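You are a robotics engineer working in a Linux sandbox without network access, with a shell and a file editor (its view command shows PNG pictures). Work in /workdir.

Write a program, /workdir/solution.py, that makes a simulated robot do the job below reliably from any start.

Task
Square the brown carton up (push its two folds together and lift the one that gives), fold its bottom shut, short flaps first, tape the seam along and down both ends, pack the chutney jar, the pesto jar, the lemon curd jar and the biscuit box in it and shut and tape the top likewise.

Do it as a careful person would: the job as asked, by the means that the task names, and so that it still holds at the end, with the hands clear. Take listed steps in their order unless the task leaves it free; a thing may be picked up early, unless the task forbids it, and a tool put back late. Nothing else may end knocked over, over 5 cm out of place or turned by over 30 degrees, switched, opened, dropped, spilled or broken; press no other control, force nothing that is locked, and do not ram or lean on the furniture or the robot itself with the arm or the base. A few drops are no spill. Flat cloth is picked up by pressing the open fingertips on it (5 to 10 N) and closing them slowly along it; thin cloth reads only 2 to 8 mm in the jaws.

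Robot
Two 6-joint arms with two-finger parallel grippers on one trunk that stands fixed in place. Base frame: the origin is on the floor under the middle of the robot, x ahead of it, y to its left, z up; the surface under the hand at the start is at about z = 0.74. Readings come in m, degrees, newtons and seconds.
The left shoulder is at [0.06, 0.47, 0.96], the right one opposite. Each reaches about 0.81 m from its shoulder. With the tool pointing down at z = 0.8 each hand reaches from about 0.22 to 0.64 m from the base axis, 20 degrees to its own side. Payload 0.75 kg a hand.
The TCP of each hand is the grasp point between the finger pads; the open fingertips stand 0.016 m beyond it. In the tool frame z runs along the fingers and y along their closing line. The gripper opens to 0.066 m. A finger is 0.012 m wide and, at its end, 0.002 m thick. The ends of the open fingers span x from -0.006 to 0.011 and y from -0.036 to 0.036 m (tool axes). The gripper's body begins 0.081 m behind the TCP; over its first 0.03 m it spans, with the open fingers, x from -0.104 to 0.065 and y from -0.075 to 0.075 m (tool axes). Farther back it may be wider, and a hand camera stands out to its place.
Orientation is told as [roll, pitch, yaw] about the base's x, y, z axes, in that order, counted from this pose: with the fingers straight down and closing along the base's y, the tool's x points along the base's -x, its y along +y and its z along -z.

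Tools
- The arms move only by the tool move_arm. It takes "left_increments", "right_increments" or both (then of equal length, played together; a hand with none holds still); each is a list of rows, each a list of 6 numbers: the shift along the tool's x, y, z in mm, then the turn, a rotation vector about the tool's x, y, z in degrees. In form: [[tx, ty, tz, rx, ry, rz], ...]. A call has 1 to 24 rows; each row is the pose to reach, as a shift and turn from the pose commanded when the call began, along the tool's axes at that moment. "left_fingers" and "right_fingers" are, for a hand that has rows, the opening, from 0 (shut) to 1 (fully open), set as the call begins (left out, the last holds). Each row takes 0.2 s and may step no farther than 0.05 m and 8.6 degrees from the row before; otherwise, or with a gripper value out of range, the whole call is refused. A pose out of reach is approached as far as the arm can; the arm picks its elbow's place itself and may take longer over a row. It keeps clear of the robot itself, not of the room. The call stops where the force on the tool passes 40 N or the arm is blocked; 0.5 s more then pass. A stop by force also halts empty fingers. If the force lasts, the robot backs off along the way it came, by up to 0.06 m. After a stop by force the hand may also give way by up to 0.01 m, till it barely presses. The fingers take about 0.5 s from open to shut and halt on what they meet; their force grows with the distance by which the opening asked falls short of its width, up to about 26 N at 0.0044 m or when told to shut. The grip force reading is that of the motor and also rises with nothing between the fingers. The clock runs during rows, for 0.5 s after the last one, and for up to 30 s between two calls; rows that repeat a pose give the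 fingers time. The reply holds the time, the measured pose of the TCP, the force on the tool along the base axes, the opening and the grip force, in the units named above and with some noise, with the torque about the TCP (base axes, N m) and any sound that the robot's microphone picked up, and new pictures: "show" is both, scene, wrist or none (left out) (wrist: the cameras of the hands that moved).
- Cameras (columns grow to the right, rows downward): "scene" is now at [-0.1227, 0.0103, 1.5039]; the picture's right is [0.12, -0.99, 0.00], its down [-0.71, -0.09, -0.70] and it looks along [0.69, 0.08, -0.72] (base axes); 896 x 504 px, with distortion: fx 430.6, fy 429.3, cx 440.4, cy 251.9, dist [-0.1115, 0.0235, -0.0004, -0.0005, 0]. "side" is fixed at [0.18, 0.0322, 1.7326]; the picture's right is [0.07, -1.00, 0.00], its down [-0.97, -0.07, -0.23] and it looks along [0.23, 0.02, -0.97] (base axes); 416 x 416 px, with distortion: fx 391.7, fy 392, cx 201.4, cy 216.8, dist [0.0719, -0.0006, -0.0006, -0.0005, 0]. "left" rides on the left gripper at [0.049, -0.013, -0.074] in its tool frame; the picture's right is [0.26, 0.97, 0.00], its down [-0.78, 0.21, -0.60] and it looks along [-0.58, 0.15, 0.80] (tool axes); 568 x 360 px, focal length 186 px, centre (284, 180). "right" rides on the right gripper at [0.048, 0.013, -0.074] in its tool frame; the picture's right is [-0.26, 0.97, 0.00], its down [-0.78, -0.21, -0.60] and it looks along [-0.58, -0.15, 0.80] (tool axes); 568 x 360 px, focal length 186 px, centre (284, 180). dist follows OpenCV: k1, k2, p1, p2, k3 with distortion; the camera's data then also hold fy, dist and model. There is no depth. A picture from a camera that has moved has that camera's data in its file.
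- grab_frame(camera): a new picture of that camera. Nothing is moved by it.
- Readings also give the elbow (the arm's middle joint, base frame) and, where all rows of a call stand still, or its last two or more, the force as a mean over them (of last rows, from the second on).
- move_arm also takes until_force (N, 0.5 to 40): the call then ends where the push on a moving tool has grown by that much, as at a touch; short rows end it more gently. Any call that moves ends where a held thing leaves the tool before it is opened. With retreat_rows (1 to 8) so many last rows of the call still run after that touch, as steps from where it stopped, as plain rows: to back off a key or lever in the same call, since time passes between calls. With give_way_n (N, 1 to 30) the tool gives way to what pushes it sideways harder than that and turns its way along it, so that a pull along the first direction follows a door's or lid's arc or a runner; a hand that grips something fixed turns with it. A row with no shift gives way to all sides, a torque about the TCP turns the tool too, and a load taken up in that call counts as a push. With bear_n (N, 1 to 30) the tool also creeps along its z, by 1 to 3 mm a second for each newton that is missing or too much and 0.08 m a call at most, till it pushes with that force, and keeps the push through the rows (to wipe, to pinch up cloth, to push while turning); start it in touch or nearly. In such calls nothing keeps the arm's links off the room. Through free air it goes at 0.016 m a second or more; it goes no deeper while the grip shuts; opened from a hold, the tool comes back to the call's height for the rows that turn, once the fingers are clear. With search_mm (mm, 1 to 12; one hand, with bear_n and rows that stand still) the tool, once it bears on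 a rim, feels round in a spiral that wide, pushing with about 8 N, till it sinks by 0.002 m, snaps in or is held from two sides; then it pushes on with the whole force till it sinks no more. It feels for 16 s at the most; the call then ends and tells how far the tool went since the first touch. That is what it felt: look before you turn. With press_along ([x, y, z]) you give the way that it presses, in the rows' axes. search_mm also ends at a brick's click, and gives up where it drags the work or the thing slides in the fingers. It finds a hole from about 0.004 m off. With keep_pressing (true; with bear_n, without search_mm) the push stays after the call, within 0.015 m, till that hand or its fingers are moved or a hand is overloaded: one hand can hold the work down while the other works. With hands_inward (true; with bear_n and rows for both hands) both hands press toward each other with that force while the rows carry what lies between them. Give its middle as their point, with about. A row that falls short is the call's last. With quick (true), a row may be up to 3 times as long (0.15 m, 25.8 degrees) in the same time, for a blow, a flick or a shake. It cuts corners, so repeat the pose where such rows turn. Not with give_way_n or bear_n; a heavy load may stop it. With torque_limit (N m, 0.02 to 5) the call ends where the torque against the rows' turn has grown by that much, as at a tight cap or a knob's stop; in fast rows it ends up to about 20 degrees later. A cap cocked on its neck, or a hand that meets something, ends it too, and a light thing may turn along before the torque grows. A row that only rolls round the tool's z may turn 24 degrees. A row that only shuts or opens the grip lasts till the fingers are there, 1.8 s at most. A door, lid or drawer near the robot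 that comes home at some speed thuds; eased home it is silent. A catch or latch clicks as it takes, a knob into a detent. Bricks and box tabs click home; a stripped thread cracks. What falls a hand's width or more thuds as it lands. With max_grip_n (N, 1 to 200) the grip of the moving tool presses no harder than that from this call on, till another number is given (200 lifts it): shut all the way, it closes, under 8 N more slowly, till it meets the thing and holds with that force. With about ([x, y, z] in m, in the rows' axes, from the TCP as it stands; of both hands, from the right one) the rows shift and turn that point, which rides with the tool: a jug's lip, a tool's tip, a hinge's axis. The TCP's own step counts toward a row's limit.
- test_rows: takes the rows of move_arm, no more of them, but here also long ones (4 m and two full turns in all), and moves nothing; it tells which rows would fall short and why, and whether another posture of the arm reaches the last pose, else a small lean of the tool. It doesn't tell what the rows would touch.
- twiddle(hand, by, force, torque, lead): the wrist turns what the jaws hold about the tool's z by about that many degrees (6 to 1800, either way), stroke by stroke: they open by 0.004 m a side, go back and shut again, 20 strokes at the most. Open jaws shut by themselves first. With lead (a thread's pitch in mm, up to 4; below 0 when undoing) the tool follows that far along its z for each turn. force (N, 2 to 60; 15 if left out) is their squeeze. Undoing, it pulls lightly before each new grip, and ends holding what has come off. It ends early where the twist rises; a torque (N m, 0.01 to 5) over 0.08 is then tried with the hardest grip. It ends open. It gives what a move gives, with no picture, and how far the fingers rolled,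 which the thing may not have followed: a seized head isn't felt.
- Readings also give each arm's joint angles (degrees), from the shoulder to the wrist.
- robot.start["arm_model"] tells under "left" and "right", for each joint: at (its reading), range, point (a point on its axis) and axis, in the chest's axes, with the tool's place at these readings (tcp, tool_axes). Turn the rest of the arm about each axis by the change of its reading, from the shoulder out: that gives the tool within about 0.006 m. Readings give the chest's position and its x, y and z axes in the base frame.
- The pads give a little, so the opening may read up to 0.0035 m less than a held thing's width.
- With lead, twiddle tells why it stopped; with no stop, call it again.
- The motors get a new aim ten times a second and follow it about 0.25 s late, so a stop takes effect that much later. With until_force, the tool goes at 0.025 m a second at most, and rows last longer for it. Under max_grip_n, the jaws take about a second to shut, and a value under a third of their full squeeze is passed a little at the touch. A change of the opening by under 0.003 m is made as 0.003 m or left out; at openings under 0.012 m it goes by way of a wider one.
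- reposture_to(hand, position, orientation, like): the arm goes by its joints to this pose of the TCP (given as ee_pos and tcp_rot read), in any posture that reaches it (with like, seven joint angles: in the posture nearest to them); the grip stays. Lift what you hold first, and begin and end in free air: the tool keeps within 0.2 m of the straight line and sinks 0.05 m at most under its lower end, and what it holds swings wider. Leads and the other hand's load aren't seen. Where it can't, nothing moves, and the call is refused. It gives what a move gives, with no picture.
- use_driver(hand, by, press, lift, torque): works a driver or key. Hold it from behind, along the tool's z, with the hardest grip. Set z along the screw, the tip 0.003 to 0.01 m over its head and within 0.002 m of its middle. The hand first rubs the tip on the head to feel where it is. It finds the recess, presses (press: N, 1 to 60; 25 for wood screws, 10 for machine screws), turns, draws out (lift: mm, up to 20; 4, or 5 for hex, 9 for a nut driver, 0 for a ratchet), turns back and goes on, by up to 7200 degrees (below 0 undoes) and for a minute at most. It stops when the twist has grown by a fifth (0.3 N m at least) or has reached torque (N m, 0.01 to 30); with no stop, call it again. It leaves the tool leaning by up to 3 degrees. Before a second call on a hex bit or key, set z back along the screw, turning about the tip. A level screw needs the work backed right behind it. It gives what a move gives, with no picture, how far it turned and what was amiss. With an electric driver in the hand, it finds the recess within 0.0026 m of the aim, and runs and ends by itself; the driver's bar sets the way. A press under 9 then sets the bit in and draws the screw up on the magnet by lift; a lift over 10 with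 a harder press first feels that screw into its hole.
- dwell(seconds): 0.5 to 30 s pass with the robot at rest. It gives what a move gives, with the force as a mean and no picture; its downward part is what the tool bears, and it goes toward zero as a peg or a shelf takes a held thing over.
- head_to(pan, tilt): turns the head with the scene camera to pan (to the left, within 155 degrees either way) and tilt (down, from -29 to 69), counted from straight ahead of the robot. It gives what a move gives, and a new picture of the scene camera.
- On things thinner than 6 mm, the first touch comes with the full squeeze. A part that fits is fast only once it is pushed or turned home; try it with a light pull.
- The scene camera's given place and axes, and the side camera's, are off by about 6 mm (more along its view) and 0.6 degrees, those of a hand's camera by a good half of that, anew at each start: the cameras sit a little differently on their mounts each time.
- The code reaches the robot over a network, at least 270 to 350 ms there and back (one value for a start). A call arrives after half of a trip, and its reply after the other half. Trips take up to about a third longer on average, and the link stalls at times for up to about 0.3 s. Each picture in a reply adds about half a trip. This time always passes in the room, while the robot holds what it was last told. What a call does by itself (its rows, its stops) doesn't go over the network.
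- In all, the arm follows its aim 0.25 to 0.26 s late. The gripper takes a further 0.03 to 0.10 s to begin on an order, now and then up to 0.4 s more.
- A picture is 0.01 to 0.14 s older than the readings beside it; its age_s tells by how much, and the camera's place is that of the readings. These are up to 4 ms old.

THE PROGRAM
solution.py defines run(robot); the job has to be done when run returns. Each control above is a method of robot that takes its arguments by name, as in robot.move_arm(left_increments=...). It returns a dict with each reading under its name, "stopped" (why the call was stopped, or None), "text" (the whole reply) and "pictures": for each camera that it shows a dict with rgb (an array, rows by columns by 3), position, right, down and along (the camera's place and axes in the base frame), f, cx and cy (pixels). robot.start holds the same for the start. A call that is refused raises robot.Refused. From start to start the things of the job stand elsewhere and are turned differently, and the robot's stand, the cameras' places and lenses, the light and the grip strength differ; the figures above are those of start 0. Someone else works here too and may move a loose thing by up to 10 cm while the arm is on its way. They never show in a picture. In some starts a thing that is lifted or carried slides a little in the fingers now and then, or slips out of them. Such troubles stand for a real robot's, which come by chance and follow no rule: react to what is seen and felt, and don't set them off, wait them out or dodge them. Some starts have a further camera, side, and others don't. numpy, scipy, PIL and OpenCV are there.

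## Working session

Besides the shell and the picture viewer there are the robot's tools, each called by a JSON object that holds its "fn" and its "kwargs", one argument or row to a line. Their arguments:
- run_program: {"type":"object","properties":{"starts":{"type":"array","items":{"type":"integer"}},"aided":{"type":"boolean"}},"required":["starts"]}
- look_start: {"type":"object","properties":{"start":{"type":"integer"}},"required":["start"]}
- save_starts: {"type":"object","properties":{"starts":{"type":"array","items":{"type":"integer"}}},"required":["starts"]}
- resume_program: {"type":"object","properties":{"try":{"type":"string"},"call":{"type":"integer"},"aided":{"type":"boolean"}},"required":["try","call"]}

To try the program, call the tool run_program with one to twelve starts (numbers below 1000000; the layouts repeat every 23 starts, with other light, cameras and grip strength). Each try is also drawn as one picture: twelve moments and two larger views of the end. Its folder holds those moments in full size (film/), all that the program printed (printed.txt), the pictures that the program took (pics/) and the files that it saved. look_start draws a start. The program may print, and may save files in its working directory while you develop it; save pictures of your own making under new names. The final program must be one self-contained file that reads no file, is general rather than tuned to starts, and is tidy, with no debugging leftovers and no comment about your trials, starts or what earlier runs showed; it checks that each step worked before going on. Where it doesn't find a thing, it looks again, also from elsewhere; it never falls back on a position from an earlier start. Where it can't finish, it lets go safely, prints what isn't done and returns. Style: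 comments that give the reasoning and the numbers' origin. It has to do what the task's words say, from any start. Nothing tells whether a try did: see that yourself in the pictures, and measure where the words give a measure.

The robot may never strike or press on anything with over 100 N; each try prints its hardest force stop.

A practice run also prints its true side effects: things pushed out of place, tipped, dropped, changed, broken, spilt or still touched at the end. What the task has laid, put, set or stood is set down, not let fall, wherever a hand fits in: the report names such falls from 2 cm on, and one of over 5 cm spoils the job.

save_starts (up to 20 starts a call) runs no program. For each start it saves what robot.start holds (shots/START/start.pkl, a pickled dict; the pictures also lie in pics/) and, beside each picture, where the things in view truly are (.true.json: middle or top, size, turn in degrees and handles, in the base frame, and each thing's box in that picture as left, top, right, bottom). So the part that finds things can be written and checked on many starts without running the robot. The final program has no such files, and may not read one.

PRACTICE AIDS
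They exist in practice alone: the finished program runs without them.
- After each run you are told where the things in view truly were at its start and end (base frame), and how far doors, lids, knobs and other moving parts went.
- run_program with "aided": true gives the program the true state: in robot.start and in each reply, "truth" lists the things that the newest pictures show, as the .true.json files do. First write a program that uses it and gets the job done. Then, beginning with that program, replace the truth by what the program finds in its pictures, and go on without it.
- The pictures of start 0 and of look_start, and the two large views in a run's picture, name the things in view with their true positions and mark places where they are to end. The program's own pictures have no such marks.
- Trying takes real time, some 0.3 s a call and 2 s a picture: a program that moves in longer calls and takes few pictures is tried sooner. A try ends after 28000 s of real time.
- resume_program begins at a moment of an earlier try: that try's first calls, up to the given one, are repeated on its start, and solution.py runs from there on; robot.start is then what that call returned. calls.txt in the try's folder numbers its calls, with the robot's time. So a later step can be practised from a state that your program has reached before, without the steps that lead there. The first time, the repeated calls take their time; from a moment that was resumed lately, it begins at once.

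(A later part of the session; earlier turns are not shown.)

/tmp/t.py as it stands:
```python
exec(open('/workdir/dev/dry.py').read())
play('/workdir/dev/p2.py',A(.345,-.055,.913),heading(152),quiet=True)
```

```bash
cd /workdir && for f in q1 q2 q3 q4 q5 q6 q7 q8 q9; do echo "#### $f"; cat dev/$f.py; done; echo; sed -n '/^def slide/,$p' runs/071_start0/solution.py; cat dev/dry.py dev/t.py
```

```text
#### q1
def run(robot):
    b=Body(robot,resume=("064",140)); L,R=b.arms
    M,a,s=frame(b); N=M+a*.1017; F=M-a*.1017
    down=turn(Z,-4)@tool_axes(-Z,s)
    def right(g,r): return tips_at(on_flap(F,-a,g,r)+Z*.002+a*.0345,turn(a,-10)@down)
    def left(g,r,l): return tips_at(on_flap(N,a,g,r)+turn(np.cross(a,Z),g)@a*.005,leaning(-a,l))
    for g,r,l in ((100,.05,36),(112,.045,32),(124,.042,28),(136,.042,25),(146,.042,25)):
        b.move({L:left(g,r,l),R:right(g,r)},step=.01); b.st(g); b.ang()
    b.move({L:left(70,.045,36),R:right(70,.05)},step=.01); b.st(g); b.ang()
    b.move({L:L.shifted(Z*.08+a*.03),R:R.shifted(Z*.08)}); b.ang('free')
#### q2
def run(robot):
    b=Body(robot,resume=("065",154)); L,R=b.arms
    M,a,s=frame(b); Lc=M-s*.0767+Z*.004; Rc=M+s*.0767+Z*.004
    H=lambda g,up=0: {L:nip(Lc+a*.02+Z*up,-s,a,g,0),R:nip(Rc-a*.0+Z*up,s,a,g,-15)}
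    b.move({R:R.shifted(s*.08+Z*.02)},fingers={L:.7,R:.7})
    b.travel({h:h.postures(p)[0] for h,p in H(-5,.055).items()})
    b.place(H(-1),step=.015); b.grip({L:0,R:0}); b.st(); b.ang()
    for g in (-25,-46,-20,8,0):
        b.move(H(g),step=.01,swing=4); b.st(g); b.ang()
    b.grip({L:.7,R:.7}); b.move(H(-5,.055)); b.ang('loose')
    M,a,s=frame(b); Lc=M-s*.0767+Z*.004; Rc=M+s*.0767+Z*.004
    down=turn(Z,-4)@tool_axes(-Z,s)
    def left(g,r=.062,l=60): return tips_at(on_flap(Lc,-s,g,r)+turn(np.cross(-s,Z),g)@-s*.006,tool_axes(s*np.sin(np.radians(l))-Z*np.cos(np.radians(l)),Z))
    b.move({L:L.shifted(Z*.01+Y*.1)},fingers={L:0})
    b.travel({L:L.postures((left(-25)[0]+Z*.04-s*.01,left(0)[1]))[0]})
    b.move({R:tips_at(M+s*.018+Z*.1,down)},fingers={R:1})
    b.place({R:tips_at(M+s*.018+Z*.035,down),L:left(-25)}); b.grab('right')
    b.move({R:tips_at(M+s*.018-Z*.001,down)},step=.01); b.st('straddle'); b.ang(); b.grab('right')
    for g in (0,15,30,45,60):
        b.move({L:left(g)},step=.01,push={L:turn(np.cross(-s,Z),g)@s*3}); b.st(g); b.ang()
    if b.T['brown carton front bottom flap']['now']<35: return
    b.move({R:R.shifted(Z*.1+s*.02)}); b.ang('off')
    for g in (75,90,97):
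        b.move({L:left(g,l=45)},step=.01,push={L:turn(np.cross(-s,Z),g)@s*4}); b.st(g); b.ang()
#### q3
def run(robot):
    b=Body(robot,resume=("069",76)); L,R=b.arms
    for x, y, yaw, corner, spreads in (
            (0.32, -0.10, -135, 60, (5, 5)), (0.33, -0.07, -155, 90, (20, 5)), (0.33, -0.06, -170, 115, (40, 5)),
            (0.33, -0.06, -175, 148, (52, 5)), (0.33, -0.06, -175, 122, (30, 5)), (0.32, -0.05, -172, 104, (-8, 6))):
        b.move(long_flaps(b, vec(x, y, RIM + 0.02), heading(yaw), corner, spreads), step=0.01, swing=4)
        b.st(corner); b.ang()
    b.grip({L:.7}); b.move({L: L.shifted(Z*.05+Y*.03)}); b.travel({L:PARKED}); b.ang()
    b.move({R:long_flaps(b,vec(.345,-.06,RIM+.014),heading(-212),102)[R]},step=.01,swing=4); b.ang('moved')
    b.feel({R:-Z},.02,lag=.002,step=.003)
    b.grip({R:.7}); b.move({R: R.shifted(Z*.055)}); b.ang('S0')
    for n in ('left bottom','right bottom'):
        p,o,now=flap(b,n); s=np.cross(Z,o); s=s*np.sign(-s[1])
        bend_flap(b,R,lambda g: nip(p-s*.015,o,s,g,15),(now,42,25))
    b.mark('S1')
    M,a,s=frame(b); N=M+a*.1017; F=M-a*.1017
    down=turn(Z,-4)@tool_axes(-Z,s)
    def right(g,r): return tips_at(on_flap(F,-a,g,r)+Z*.002+a*.0345+s*.015,down)
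    def left(g,r=.05): return tips_at(on_flap(N,a,g,r)+turn(np.cross(a,Z),g)@a*.005,leaning(-a,40))
    b.move({R:(right(5,.058)[0]+Z*.045,down)},fingers={R:1,L:0})
    b.travel({L:L.postures((left(0,.06)[0]+Z*.03+a*.01,left(0)[1]))[0]})
    b.place({L:left(8),R:right(8,.058)},step=.015); b.st(); b.ang()
    for g,r in ((25,.058),(45,.058),(60,.058),(75,.058),(88,.058)):
        b.move({L:left(min(g*1.2,96)),R:right(g,r)},step=.01,push={L:-turn(np.cross(a,Z),g)@a*4,R:turn(np.cross(-a,Z),g)@a*4}); b.st(g); b.ang()
    for k in range(5):
        hs=[h for h in b.arms if h.tips[2]>M[2]+.006]
        if not hs: break
        b.move({h:h.shifted(-Z*.005) for h in hs}); b.st('down'); b.ang()
    b.grab('right'); b.mark('S2')
#### q4
def run(robot):
    b=Body(robot,resume=("071",148)); L,R=b.arms
    M,a,s=frame(b); Lc=M-s*.0767+Z*.004; Rc=M+s*.0767+Z*.004
    def left(g,r=.063,l=78): return tips_at(on_flap(Lc,-s,g,r)+turn(np.cross(-s,Z),g)@-s*.004,tool_axes(s*np.sin(np.radians(l))-Z*np.cos(np.radians(l)),a))
    b.move({R:R.shifted(-Z*.003)},push={R:-Z*5})
    b.move({L:L.shifted(Y*.12+Z*.04)})
    b.travel({L:PARKED})
    b.travel({L:L.postures((left(-35)[0]+Z*.04-s*.03,left(0)[1]))[0]})
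    b.place({L:left(-32)}); b.ang()
    for g in (-5,5,15,25,35,44,52):
        b.move({L:left(g)},step=.01,push={L:turn(np.cross(-s,Z),g)@s*3}); b.st(g); b.ang()
    if b.T['brown carton front bottom flap']['now']<35: return
    b.move({R:R.shifted(Z*.1+s*.02)},push={R:0*Z}); b.ang('off')
    for g in (62,75,90,97):
        b.move({L:left(g,l=max(50,130-g))},step=.01,push={L:turn(np.cross(-s,Z),g)@s*4}); b.st(g); b.ang()
#### q5
def run(robot):
    b=Body(robot,resume=("074",179)); L,R=b.arms
    M,a,s=frame(b); Lc=M-s*.0767+Z*.004; Rc=M+s*.0767+Z*.004
    b.move({L:L.shifted(-Z*.003)},push={L:-Z*7})
    def right(g,l,r=.06,off=-.03):
        ax=turn(s,-12)@turn(a,-l)@tool_axes(-Z,a)
        return tips_at(on_flap(Rc+a*off,s,g,r)+turn(np.cross(s,Z),g)@s*.004,ax)
    b.move({R:R.shifted(s*.07+Z*.02)},fingers={R:0})
    b.travel({R:R.postures((right(-14,30)[0]+Z*.05,right(0,30)[1]))[0]})
    b.place({R:right(-14,30)},step=.015)
    for g,f in ((3,4),(12,7),(20,7),(30,5),(45,4),(60,4),(75,4),(90,4),(94,7)):
        b.move({R:right(g,30)},step=.01,push={R:turn(np.cross(s,Z),g)@-s*f}); b.st(g); b.ang()
    M,a,s=frame(b); Lc=M-s*.0767+Z*.004
    b.move({L:[L.shifted(Z*.03-s*.005),L.shifted(Z*.07-s*.04)]},push={L:0*Z},step=.012); b.ang('off')
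    ax=turn(a,12)@leaning(-a,35)
    def left(g,r=.047,ax=ax):
        y=ax[:,1]*np.sign(ax[:,1]@s)
        return tips_at(on_flap(Lc+a*.062,-s,g,r)+turn(np.cross(-s,Z),g)@-s*.005+y*.034,ax)
    b.move({L:L.shifted(Z*.03+a*.04)},fingers={L:1})
    b.travel({L:L.postures((left(25,.055)[0]+Z*.03,ax))[0]})
    b.place({L:left(28,.055)},step=.015); b.ang()
    for g,r in ((50,.052),(70,.048),(88,.044)):
        b.move({L:left(g,r)},step=.01,push={L:-Z*3}); b.st(g); b.ang()
    b.move({L:left(96,.042,leaning(-a,35))},step=.01,push={L:-Z*9}); b.st(g); b.ang()
    b.move({R:R.shifted(Z*.1+s*.05)},push={R:0*Z}); b.ang('held')
#### q6
def run(robot):
    b=Body(robot,resume=("075",219)); L,R=b.arms
    M,a,s=frame(b); c=A(.528,-.489,.769); e=heading(-14); n=np.cross(Z,e)
    g=c-e*.048-n*.018
    def hand(t): return tool_axes(e*np.sin(np.radians(t))-Z*np.cos(np.radians(t)),e)
    b.move({R:R.shifted(Z*.05+s*.05)},fingers={R:1})
    b.travel({R:R.postures((g+Z*.12,hand(8)))[0]})
    b.place({R:(g+Z*.05,hand(8))}); b.grab('right')
    b.place({R:(g-Z*.003,hand(8))},step=.012); b.grip({R:0}); b.st('grip')
    b.move({R:[(g+Z*.06+e*.01,hand(8)),(g+Z*.12+e*.04,hand(8)),(g+Z*.22+e*.04,hand(8))]},step=.012); R.nose=ROLLER; gunat(b)
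    top=M+Z*.006; Fw=top-a*.1035
    P=Fw-a*.04-Z*.045
    b.travel({R:R.nearest(gunpose(P-a*.05+Z*.1+s*.05,a,110),R.goal_joints)})
    b.place({R:gunpose(P,a,110)}); d=gunat(b,tag='before')
    b.extra['d']=d; Fw=Fw-d
    b.place({R:gunpose(Fw-a*.025-Z*.045,a,110)}); gunat(b,tag='near')
    b.move({R:gunpose(Fw-a*.012-Z*.045,a,110)},step=.005,push={R:a*5},rest=3); gunat(b,tag='pressed'); b.ang(cam=None)
    b.move({R:gunpose(Fw-a*.012-Z*.0,a,110)},step=.005); gunat(b,tag='edge'); b.ang(cam=None)
    b.move({R:gunpose(Fw-a*.0085+Z*.0085,a,105)},step=.005,push={R:a*3.5-Z*3.5})
    b.move({R:gunpose(Fw+Z*.012,a,100)},step=.005,push={R:-Z*6}); gunat(b,tag='top'); b.ang(cam=None)
    b.move({R:gunpose(Fw+Z*.012+a*.04,a,100)},step=.005); gunat(b,tag='40'); b.ang(cam=None); b.grab('side','right')
    b.move({R:gunpose(Fw+Z*.012+a*.08,a,100)},step=.005); gunat(b,tag='80'); b.ang(cam=None); b.grab('side','right','left')
#### q7
def run(robot):
    b=Body(robot,resume=("078",257)); L,R=b.arms
    M,a,s=frame(b); top=M+Z*.006; Fw=top-a*.1035-b.extra['d']
    b.move({R:gunpose(Fw+a*.09+Z*.012,a,100)},step=.005); gunat(b,tag='90')
    for h in (.02,.04,.08):
        b.move({R:gunpose(Fw+a*.09+Z*(.012+h),a,100)},step=.005,push={R:a*0}); gunat(b,tag=h); b.grab('left')
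    b.move({R:gunpose(Fw+Z*.1+s*.1,a,100)},step=.01); gunat(b,tag='away'); b.grab('left','side'); dump(b,'')
#### q8
def run(robot):
    b=Body(robot,resume=("077",237)); L,R=b.arms; R.nose=ROLLER
    M,a,s=frame(b); top=M+Z*.006; O=top-b.extra.get('d',0)
    def at(x,z,phi): return gunpose(O+a*x+Z*z,a,phi)
    b.move({R:at(-.104,-.05,110)},step=.005,push={R:a*5},rest=2); gunat(b,tag='pressed'); b.ang(cam=None)
    for z in (-.03,-.01,.005,.02):
        b.move({R:at(-.104,z,110)},step=.005); gunat(b,tag=z)
    b.move({R:at(-.095,.02,100)},step=.005,push={R:a*0}); gunat(b,tag='over')
    b.move({R:at(-.095,.008,100)},step=.005,push={R:-Z*4}); gunat(b,tag='down')
    for x in (-.07,-.04,-.005):
        b.move({R:at(x,.008,100)},step=.005); gunat(b,tag=x)
    b.move({L:[L.shifted(Z*.03+a*.01),L.shifted(Z*.05+a*.05-s*.08)]},push={L:0*Z},step=.012); b.ang('left off')
    ax=tool_axes(s*np.sin(np.radians(50))-Z*np.cos(np.radians(50)),a)
    p=top-a*.05-s*.058
    b.move({L:L.shifted(-s*.08)},fingers={L:0})
    b.travel({L:L.postures((tips_at(p+Z*.04-s*.05,ax)))[0]})
    b.place({L:tips_at(p+Z*.02,ax)}); b.move({L:tips_at(p-Z*.002,ax)},step=.006,push={L:-Z*10}); b.st(); b.ang('left on')
    for x,phi in ((.03,85),(.06,65),(.09,45)):
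        b.move({R:at(x,.008,phi)},step=.005,swing=3); gunat(b,tag=x)
    b.mark('top')
    b.move({R:at(.118,.008,35)},step=.005,push={R:-Z*1}); gunat(b,tag='off edge')
    b.move({R:at(.118,-.008,35)},step=.005,push={R:-Z*0}); gunat(b,tag='below')
    b.move({R:at(.104,-.008,35)},step=.005,push={R:-a*5}); gunat(b,tag='wall')
    for z in (-.03,-.05):
        b.move({R:at(.104,z,35)},step=.005); gunat(b,tag=z); b.ang(cam=None)
    b.mark('end')
#### q9
def run(robot):
    b=Body(robot,resume=("086",300)); L,R=b.arms; R.nose=ROLLER
    M,a,s=frame(b); top=M+Z*.006; O=top-b.extra.get('d',0)
    def at(x,z,phi,rho=0,y=0):
        P=O+a*x+Z*z+s*y; p,Rm=gunpose(P,a,phi); T=turn(a,rho); return P+T@(p-P),T@Rm
    def sweep(tag,x=.096,phi=9,**k):
        b.move({R:at(x,-.045,phi,**k)},step=.005,swing=2); log(tag)
        b.move({R:[at(x,-.008,phi,**k),at(x,-.045,phi,**k)]},step=.005); gunat(b,tag=tag)
    for rho in (10,18,26,34): sweep('rho%d'%rho,rho=rho)
    for y in (.012,.02,.028,-.012,-.02,-.028): sweep('y%.3f'%y,y=y)
    for x in (.102,.107,.112,.117): sweep('x%.3f'%x,x=x)

def slide(b,h,target,tries=5):
    for _ in range(tries):
        e=flat(target-h.tips)
        if np.linalg.norm(e)<.0015: break
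        b.move({h:h.shifted(e*.9)},step=.008)
    b.move({h:h.shifted(-flat(h.lag)*.7)})
def run(robot):
    b=Body(robot,resume=("070",138)); L,R=b.arms
    M,a,s=frame(b)
    slide(b,R,M+s*.018); b.st('slid'); b.ang(); b.grab('right')
    b.move({L:[L.shifted(Z*.03+a*.02),L.shifted(Z*.11+a*.08)]},push={L:0*Z}); b.st('straddle'); b.ang(); b.grab('right')
    M,a,s=frame(b); Lc=M-s*.0767+Z*.004; Rc=M+s*.0767+Z*.004
    def left(g,r=.06,l=60): return tips_at(on_flap(Lc,-s,g,r)+turn(np.cross(-s,Z),g)@-s*.006,tool_axes(s*np.sin(np.radians(l))-Z*np.cos(np.radians(l)),Z))
    b.move({L:L.shifted(Y*.12+Z*.02)})
    b.travel({L:L.postures((left(-35)[0]+Z*.04-s*.01,left(0)[1]))[0]})
    b.place({L:left(-32)}); b.ang()
    for g in (0,15,30,45,60):
        b.move({L:left(g)},step=.01,push={L:turn(np.cross(-s,Z),g)@s*3}); b.st(g); b.ang()
    if b.T['brown carton front bottom flap']['now']<35: return
    b.move({R:R.shifted(Z*.1+s*.02)},push={R:0*Z}); b.ang('off')
    for g in (75,90,97):
        b.move({L:left(g,l=50)},step=.01,push={L:turn(np.cross(-s,Z),g)@s*4}); b.st(g); b.ang()
import glob,os
for f in sorted(glob.glob('/workdir/src/*.py')): exec(open(f).read())
np.set_printoptions(precision=3,suppress=True,linewidth=200)
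A=vec
def jp(q): return ' '.join('%5.0f'%x for x in q) if q is not None else 'none'
def dry(arm,q,poses,show=3):
    cur=arm.chain(q)[2]; k=0; worst=(999,999,0)
    for p in poses:
        n=int(max(np.linalg.norm(p[0]-cur[0])/.03,np.linalg.norm(rotvec(cur[1].T@p[1]))/6))+1
        for s in between(cur,p,n):
            q2=arm.nearest(s,q)
            if q2 is None: print('unreachable',s[0]); return None
            worst=(min(worst[0],room(q2)),min(worst[1],abs(q2[4])),max(worst[2],np.abs(q2-q).max())); q=q2; k+=1
            if show and k%show==0: print('  ',jp(q),s[0])
        cur=p
    print('end',jp(q),'room %.0f minq5 %.0f maxstep %.0f'%worst); return q
def low(arm,q):
    p,R=arm.chain(q)[2]
    pts=[A(0,y,.016) for y in(-.036,.036)]+[A(x,y,z) for x,y,z in((0,.075,-.085),(0,-.075,-.085),(-.104,0,-.085),(-.104,0,-.125),(.065,0,-.08))]
    P=np.array([p+R@t for t in pts]); return P[P[:,2].argmin()]
def jdry(arm,q0,q1):
    for t in np.linspace(0,1,7): q=q0+(q1-q0)*t; print('  ',jp(q),arm.chain(q)[2][0],'low',low(arm,q))
R=Arm('right');L=Arm('left')
def _box(x,y,z,d=.012):
    g=[np.linspace(a,b,int(abs(b-a)/d)+2) for a,b in(x,y,z)]; P=np.stack(np.meshgrid(*g,indexing='ij'),-1).reshape(-1,3)
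    return P[np.any([np.isclose(P[:,i],e) for i,r in enumerate((x,y,z)) for e in r],0)]
def handpts(arm): return np.vstack([_box((-.03,.03),(-.075,.075),(-.111,-.081)),_box((-.104,-.04),(-.022,.022),(-.13,-.085)),_box((.037,.065),(.013*arm.sign-.013,.013*arm.sign+.013),(-.088,-.06)),_box((-.035,.035),(-.035,.035),(-.22,-.111))])
HP={R:handpts(R),L:handpts(L)}
OBST={}
GAP={R:.066,L:.066}
def fingerpts(g):
    P=[]
    for z in np.linspace(.016,-.081,12):
        t=(.016-z)/.075; w=.002+.04*min(t,1); x=.006+.014*min(t,1)
        P+=[(i,sg*(g/2+j),z) for sg in(1,-1) for i in(-x,0,x) for j in np.linspace(0,w,4)]
    return np.array(P)
def gunpts():
    P=[(e,n,z) for e in np.linspace(-.153,-.033,12) for n in(-.03,-.006) for z in(-.012,.012)]
    P+=[(.04+.051*np.cos(t),.0115+.051*np.sin(t),z) for t in np.linspace(0,6.28,24) for z in(-.025,0,.025)]
    if os.environ.get('ROLLER'): P+=[(.141+.012*np.cos(t),-.0505+.012*np.sin(t),z) for t in np.linspace(0,6.28,8) for z in(-.025,0,.025)]
    return (np.array(P)-(.141,-.0505,0))@G.T+ROLLER
def clear(arm,q):
    p,Rm=arm.chain(q)[2]; P=p+HP[arm]@Rm.T; o={}
    if arm.nose[0]>.05: P=np.vstack([P,p+gunpts()@Rm.T])
    for n,(c,ax,h) in OBST.items():
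        d=np.abs((P-c)@ax)-h; o[n]=(np.linalg.norm(np.maximum(d,0),axis=1)+np.minimum(d.max(1),0)).min()
    return o,np.vstack([P,p+fingerpts(GAP[arm])@Rm.T])
def carton_obst(M,a,up=.078):
    ax=np.column_stack([a,np.cross(Z,a),Z]); top=M[2]+up
    OBST['box']=(A(M[0],M[1],(top+.74)/2),ax,A(.104,.079,(top-.74)/2))
OBST['plat']=(A(0,0,.6),np.eye(3),A(.2,.6,.225))
class Fake(Body):
    """Plays a routine offline and reports the joints."""
    def __init__(s,ql,qr,quiet=False):
        s.left,s.right=s.arms=L,R; s.quiet=quiet; s.worst={}; s.T={}; s.n=0
        for a,q in((L,ql),(R,qr)): a.joints=A(*q); a.pose=a.chain(a.joints)[2]; a.gap=.0035; a.force=np.zeros(3); a.take_stock()
        s.tr={L:[],R:[]}
        for a in s.arms:
            def aim(pose,fade=True,a=a,f=Arm.aim):
                q0=a.goal_joints; r=f(a,pose,fade); s.tr[a].append((a.goal_joints,np.abs(a.goal_joints-q0).max())); return r
            a.aim=aim
    def send(s,rows,fingers=None,**o):
        from scipy.spatial import cKDTree
        for a,f in (fingers or {}).items(): GAP[a]=.066*f
        n=max(len(s.tr[a]) for a in s.arms); cl={a:{} for a in s.arms}; hh=9
        for i in range(n):
            PP=[]
            for a in s.arms:
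                o,P=clear(a,s.tr[a][min(i,len(s.tr[a])-1)][0] if s.tr[a] else a.goal_joints); PP.append(P)
                for k,v in o.items(): cl[a][k]=min(v,cl[a].get(k,9))
            hh=min(hh,cKDTree(PP[0]).query(PP[1])[0].min())
        for a in rows:
            a.pose=a.goal; a.joints=a.goal_joints; a.sent=rows[a][-1]; t=s.tr[a]; s.tr[a]=[]
            if not t: continue
            w=min(room(q) for q,_ in t),min(abs(q[4]) for q,_ in t),max(d for _,d in t),min(np.hypot(*(a.chain(q)[1]-a.shoulder)[:2]) for q,_ in t),min(low(a,q)[2] for q,_ in t)
            bad=w[0]<8 or w[1]<20 or w[2]>17 or w[3]<.14 or hh<.012 or min(cl[a].values())<.008
            if (bad or not s.quiet) and len(t)>1: print(a.name[0],jp(a.joints),a.tips,'room %.0f q5 %.0f step %.0f rad %.2f low %.3f'%w,'hh %.3f'%hh,*['%s %.3f'%kv for kv in cl[a].items() if kv[1]<.03],'<<<<' if bad else '')
    def call(s,*a,**k): return {}
    def feel(s,ways,*a,**k): return list(ways)
    def st(s,*a,**k): pass
    def ang(s,*a,**k): pass
    def mark(s,*a,**k): pass
    def grab(s,*a,**k): pass
def dump(*a): pass
log=print
def fake_from(run,n,quiet=False):
    import pickle
    H=pickle.load(open(glob.glob('/workdir/runs/%s*/hist.pkl'%run)[0],'rb')); st=pickle.loads(H[n])
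    b=Fake(st['left']['goal_joints'],st['right']['goal_joints'],quiet); b.T=st['T']; b.extra=st['extra']; GAP[L]=st['left']['gap']; GAP[R]=st['right']['gap']; return b
def play(f,M=None,a=None,quiet=False):
    """dry-run an experiment file; M,a override the truth's carton pose."""
    import re
    src=open(f).read(); m=re.search(r'resume=\("(\d+)",(\d+)\)',src); g=globals()
    h=open('/workdir/dev/hooks.py').read(); exec(h[h.index('def flat_frame'):].replace('def dump','def dump_'),g); exec(open('/workdir/dev/gun0.py').read(),g); g['gun']=g['gunat']=lambda *a,**k:0*Z
    if M is not None:
        def flap(b,n):
            s=np.cross(Z,a); o={'left':-a,'right':a,'back':s,'front':-s}[n.split()[0]]
            return M+o*(.1017 if abs(o@a)>.5 else .0767)+Z*.004*(abs(o@a)<.5),o,0
        g['flap']=flap
    g['BB']=fake_from(m[1],int(m[2]),quiet)
    try: carton_obst(*g['frame'](g['BB'],os.environ.get('W','bottom'))[:2],float(os.environ.get('UP',.078)))
    except Exception as e: print('no carton',e)
    exec(re.sub(r'Body\(robot,resume=\("\d+",\d+\)\)','BB',src),g); g['run'](None)
def scan(tag,arm,poses):
    q=None; o=[]
    for p in poses:
        q2=(arm.postures(p) or [None])[0] if q is None else arm.nearest(p,q)
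        o.append(jp(q2)); q=q2 if q2 is not None else q
    print(tag,arm.name[0],' |'.join(o))
import sys
exec(open('/workdir/dev/dry.py').read())
v=[a for a in sys.argv[2:] if ',' in a]
k={}
if v: x=[float(t) for t in v[0].split(',')]; k=dict(M=A(*x[:3]),a=heading(x[3]))
play(sys.argv[1],quiet='v' not in sys.argv[2:],**k)
```

```bash
cd /workdir; cat dev/cam.py dev/lay.py dev/mont.py L; ls runs | tail -15
```

```text
import json,numpy as np,cv2
def load(f):
    c=json.load(open(f[:-4]+'.json')); c={k:(np.array(v) if isinstance(v,list) else v) for k,v in c.items()}
    c['rgb']=cv2.imread(f)[:,:,::-1].copy(); return c
def K(c): return np.array([[c['f'],0,c['cx']],[0,c.get('fy',c['f']),c['cy']],[0,0,1.]])
def Rm(c): return np.array([c['right'],c['down'],c['along']])
def proj(c,P):
    X=(np.atleast_2d(P)-c['position'])@Rm(c).T
    return cv2.projectPoints(X,np.zeros(3),np.zeros(3),K(c),np.array(c.get('dist',[0.]*5),float))[0].reshape(-1,2)
def ray(c,px):
    n=cv2.undistortPoints(np.array(px,float).reshape(-1,1,2),K(c),np.array(c.get('dist',[0.]*5),float)).reshape(-1,2)
    return np.c_[n,np.ones(len(n))]@Rm(c)
def onz(c,px,z):
    d=ray(c,px); return c['position']+d*((z-c['position'][2])/d[:,2])[:,None]
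def ortho(c,o,ex,ey,n,m,s):
    j,i=np.meshgrid(np.arange(n)-n/2,np.arange(m)-m/2)
    P=o+j[...,None]*s*ex-i[...,None]*s*ey
    uv=proj(c,P.reshape(-1,3)).reshape(m,n,2).astype(np.float32)
    return cv2.remap(c['rgb'],uv[...,0],uv[...,1],cv2.INTER_CUBIC)
import json,glob,numpy as np,cv2
def truth(s):
    T={}
    for f in sorted(glob.glob(f'/workdir/shots/{s}/pics/*.true.json')):
        d=json.load(open(f))
        for t in (d if isinstance(d,list) else d.get('things',d)): T[t['name']]=t
    return T
if __name__=='__main__':
  S=330; W=np.full((4*S*3//4+20,6*S*4//5*1+100,3),255,np.uint8)
  tiles=[]
  for s in range(23):
    T=truth(s); im=np.full((200,330,3),255,np.uint8)
    px=lambda p:(int(165-p[1]*280),int(230-p[0]*280))
    for x in np.arange(.2,.81,.1): cv2.line(im,px((x,-.6)),px((x,.6)),(230,230,230))
    for y in np.arange(-.5,.51,.1): cv2.line(im,px((.1,y)),px((.8,y)),(230,230,230) if abs(y)>.01 else (150,150,150))
    def rect(c,a,b,yaw,col):
        u=np.array([np.cos(np.radians(yaw)),np.sin(np.radians(yaw))]); v=np.array([-u[1],u[0]])
        cv2.polylines(im,[np.array([px(np.array(c[:2])+u*i*a/2+v*j*b/2) for i,j in((1,1),(1,-1),(-1,-1),(-1,1))])],1,col)
    i=T['brown carton inside']; yaw=i['yaw']; u=np.array([np.cos(np.radians(yaw)),np.sin(np.radians(yaw))]); c={'centre':list((np.array(i['top'][:2])+.0445*np.array([-u[1],u[0]])).round(3))}
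    rect(np.array(c['centre'][:2])+u*.075,.35,.249,yaw,(30,90,160))
    for n,t in T.items():
        if 'carton' in n or 'size' not in t: continue
        rect(t['centre'],*t['size'][:2],t['yaw'],(0,0,255) if 'gun' in n else (0,140,0))
    cv2.putText(im,str(s),(3,15),0,.5,(0,0,0)); tiles.append(im)
    pass
  tiles.append(tiles[0]*0+255)
  cv2.imwrite('/workdir/v/a.png',np.vstack([np.hstack(tiles[i*5:i*5+5]+[tiles[-1]]*(5-len(tiles[i*5:i*5+5]))) for i in range(5)]))
#!/usr/bin/env python3
"""mont.py RUN PATTERN [scale] [cols] [crop l,t,r,b] [slice a:b] -> v/m.png"""
import sys,glob,os
from PIL import Image,ImageDraw
run=sys.argv[1]
if run=='last': run=sorted(glob.glob('/workdir/runs/*'),key=os.path.getmtime)[-1]
elif not os.path.isdir(run): run=glob.glob('/workdir/runs/'+run+'*')[0]
fs=[]
for p in sys.argv[2].split(','): fs+=glob.glob(run+'/pics/*'+p+'*.png') if '/' not in p else glob.glob(run+'/'+p+'*.png')
fs=sorted(set(fs))
sc=float(sys.argv[3]) if len(sys.argv)>3 else 1
cols=int(sys.argv[4]) if len(sys.argv)>4 else 3
crop=tuple(map(int,sys.argv[5].split(','))) if len(sys.argv)>5 and sys.argv[5]!='-' else None
if len(sys.argv)>6: fs=eval('fs['+sys.argv[6]+']')
ims=[]
for f in fs:
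    im=Image.open(f).convert('RGB')
    if crop and ('scene' in f or 'film' in f or len(sys.argv[2].split(','))==1): im=im.crop(crop)
    im=im.resize((int(im.width*sc),int(im.height*sc)),Image.LANCZOS); ImageDraw.Draw(im).text((3,3),os.path.basename(f)[:-4],fill=(0,0,255)); ims.append(im)
w=max(i.width for i in ims);h=max(i.height for i in ims)
W=Image.new('RGB',(w*min(cols,len(ims)),h*((len(ims)+cols-1)//cols)))
for k,i in enumerate(ims): W.paste(i,(k%cols*w,k//cols*h))
W.save('/workdir/v/m.png'); print(run,len(ims),W.size)
#!/bin/bash
d=$(ls -dt /workdir/runs/*/ | head -1); [ -n "$1" ] && d=$(ls -d /workdir/runs/$1*/|head -1); echo $d $(date +%H:%M); cut -c1-${W:-190} $d/log.txt
073_start0
074_start0
075_start0
076_start0
077_start0
078_start0
079_start0
080_start0
081_start0
082_start0
083_start0
084_start0
085_start0
086_start0
087_start0
```

```bash
cd /workdir && ls runs/087_start0 runs/087_start0/film && ./L 087 | head -20 && python3 dev/mont.py 087 scene 1.0 2 - -2: && cat runs/087_start0/calls.txt | sed -n '225,280p' | cut -c1-120
```

```text
runs/087_start0:
calls.txt
film
film.png
hist.pkl
log.txt
pics
printed.txt
solution.py

runs/087_start0/film:
00_382s.png
01_418s.png
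02_424s.png
03_437s.png
04_443s.png
05_458s.png
06_463s.png
07_476s.png
08_482s.png
09_495s.png
10_500s.png
11_506s.png
/workdir/runs/087_start0/ 05:40
rho10
  [302] heard: rip, rip
   gun rho10 #303 roller [ 0.23  -0.004  0.863] minus read [-5. 22. -7.] lag [ 2.  3. 12.] F [-5.  3. -1.] yaw -29.0 81  {} []
rho18
  [305] heard: rip
   gun rho18 #306 roller [ 0.232 -0.001  0.858] minus read [ -2.  25. -12.] lag [ 3.  4. 12.] F [-4. -0. -1.] yaw -30.0 72  {} []
rho26
   gun rho26 #309 roller [ 0.229 -0.005  0.859] minus read [ -5.  21. -12.] lag [ 3.  3. 11.] F [-5.  3. -0.] yaw -31.0 64  {} []
rho34
   gun rho34 #312 roller [ 0.229 -0.006  0.86 ] minus read [ -4.  19. -12.] lag [ 4.  3. 11.] F [-5.  1. -1.] yaw -33.0 56  {} []
y0.012
   gun y0.012 #315 roller [ 0.23  -0.006  0.863] minus read [-2. 30. -9.] lag [-1.  4. 11.] F [-3. -0. -2.] yaw -25.0 89  {} []
y0.020
   gun y0.020 #318 roller [ 0.225 -0.014  0.863] minus read [ -2.  30. -10.] lag [-0.  4. 10.] F [-3.  2. -1.] yaw -26.0 89  {} []
y0.028
   gun y0.028 #321 roller [ 0.22  -0.021  0.861] minus read [ -3.  30. -11.] lag [-1.  4. 11.] F [-4.  1. -1.] yaw -25.0 89  {} []
y-0.012
   gun y-0.012 #324 roller [0.242 0.013 0.862] minus read [-2. 30. -8.] lag [-1.  5. 13.] F [-2. -3. -1.] yaw -26.0 90  {} []
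y-0.020
/workdir/runs/087_start0 2 (1792, 504)
225 300.5 s grab_frame
226 302.5 s move_arm
227 303.5 s move_arm
228 305.6 s move_arm
229 310.7 s move_arm
230 311.1 s grab_frame
231 316.8 s move_arm
232 318.7 s move_arm
233 319.7 s move_arm
234 320.2 s grab_frame
235 321.4 s move_arm
236 322.4 s move_arm
237 322.8 s grab_frame
238 325.3 s move_arm
239 325.6 s grab_frame
240 327.4 s move_arm
241 327.8 s grab_frame
242 329.7 s move_arm
243 330.1 s grab_frame
244 331.7 s move_arm
245 332.1 s grab_frame
246 333.8 s move_arm
247 334.1 s grab_frame
248 336.9 s move_arm
249 337.3 s grab_frame
250 338.9 s move_arm
251 339.3 s grab_frame
252 341.3 s move_arm
253 341.6 s grab_frame
254 343.8 s move_arm
255 344.1 s grab_frame
256 346.6 s move_arm
257 346.9 s grab_frame
258 350.1 s move_arm
259 350.5 s grab_frame
260 352.1 s move_arm
261 356.6 s move_arm
262 357.9 s move_arm
263 359.0 s move_arm
264 360.7 s move_arm
265 361.1 s grab_frame
266 365.7 s move_arm
267 366.0 s grab_frame
268 371.1 s move_arm
269 371.4 s grab_frame
270 376.4 s move_arm
271 376.7 s grab_frame
272 380.3 s move_arm
273 380.7 s grab_frame
274 382.4 s move_arm
275 382.8 s grab_frame
276 384.3 s move_arm
277 384.7 s grab_frame
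278 386.8 s move_arm
279 387.1 s grab_frame
280 388.5 s move_arm
```

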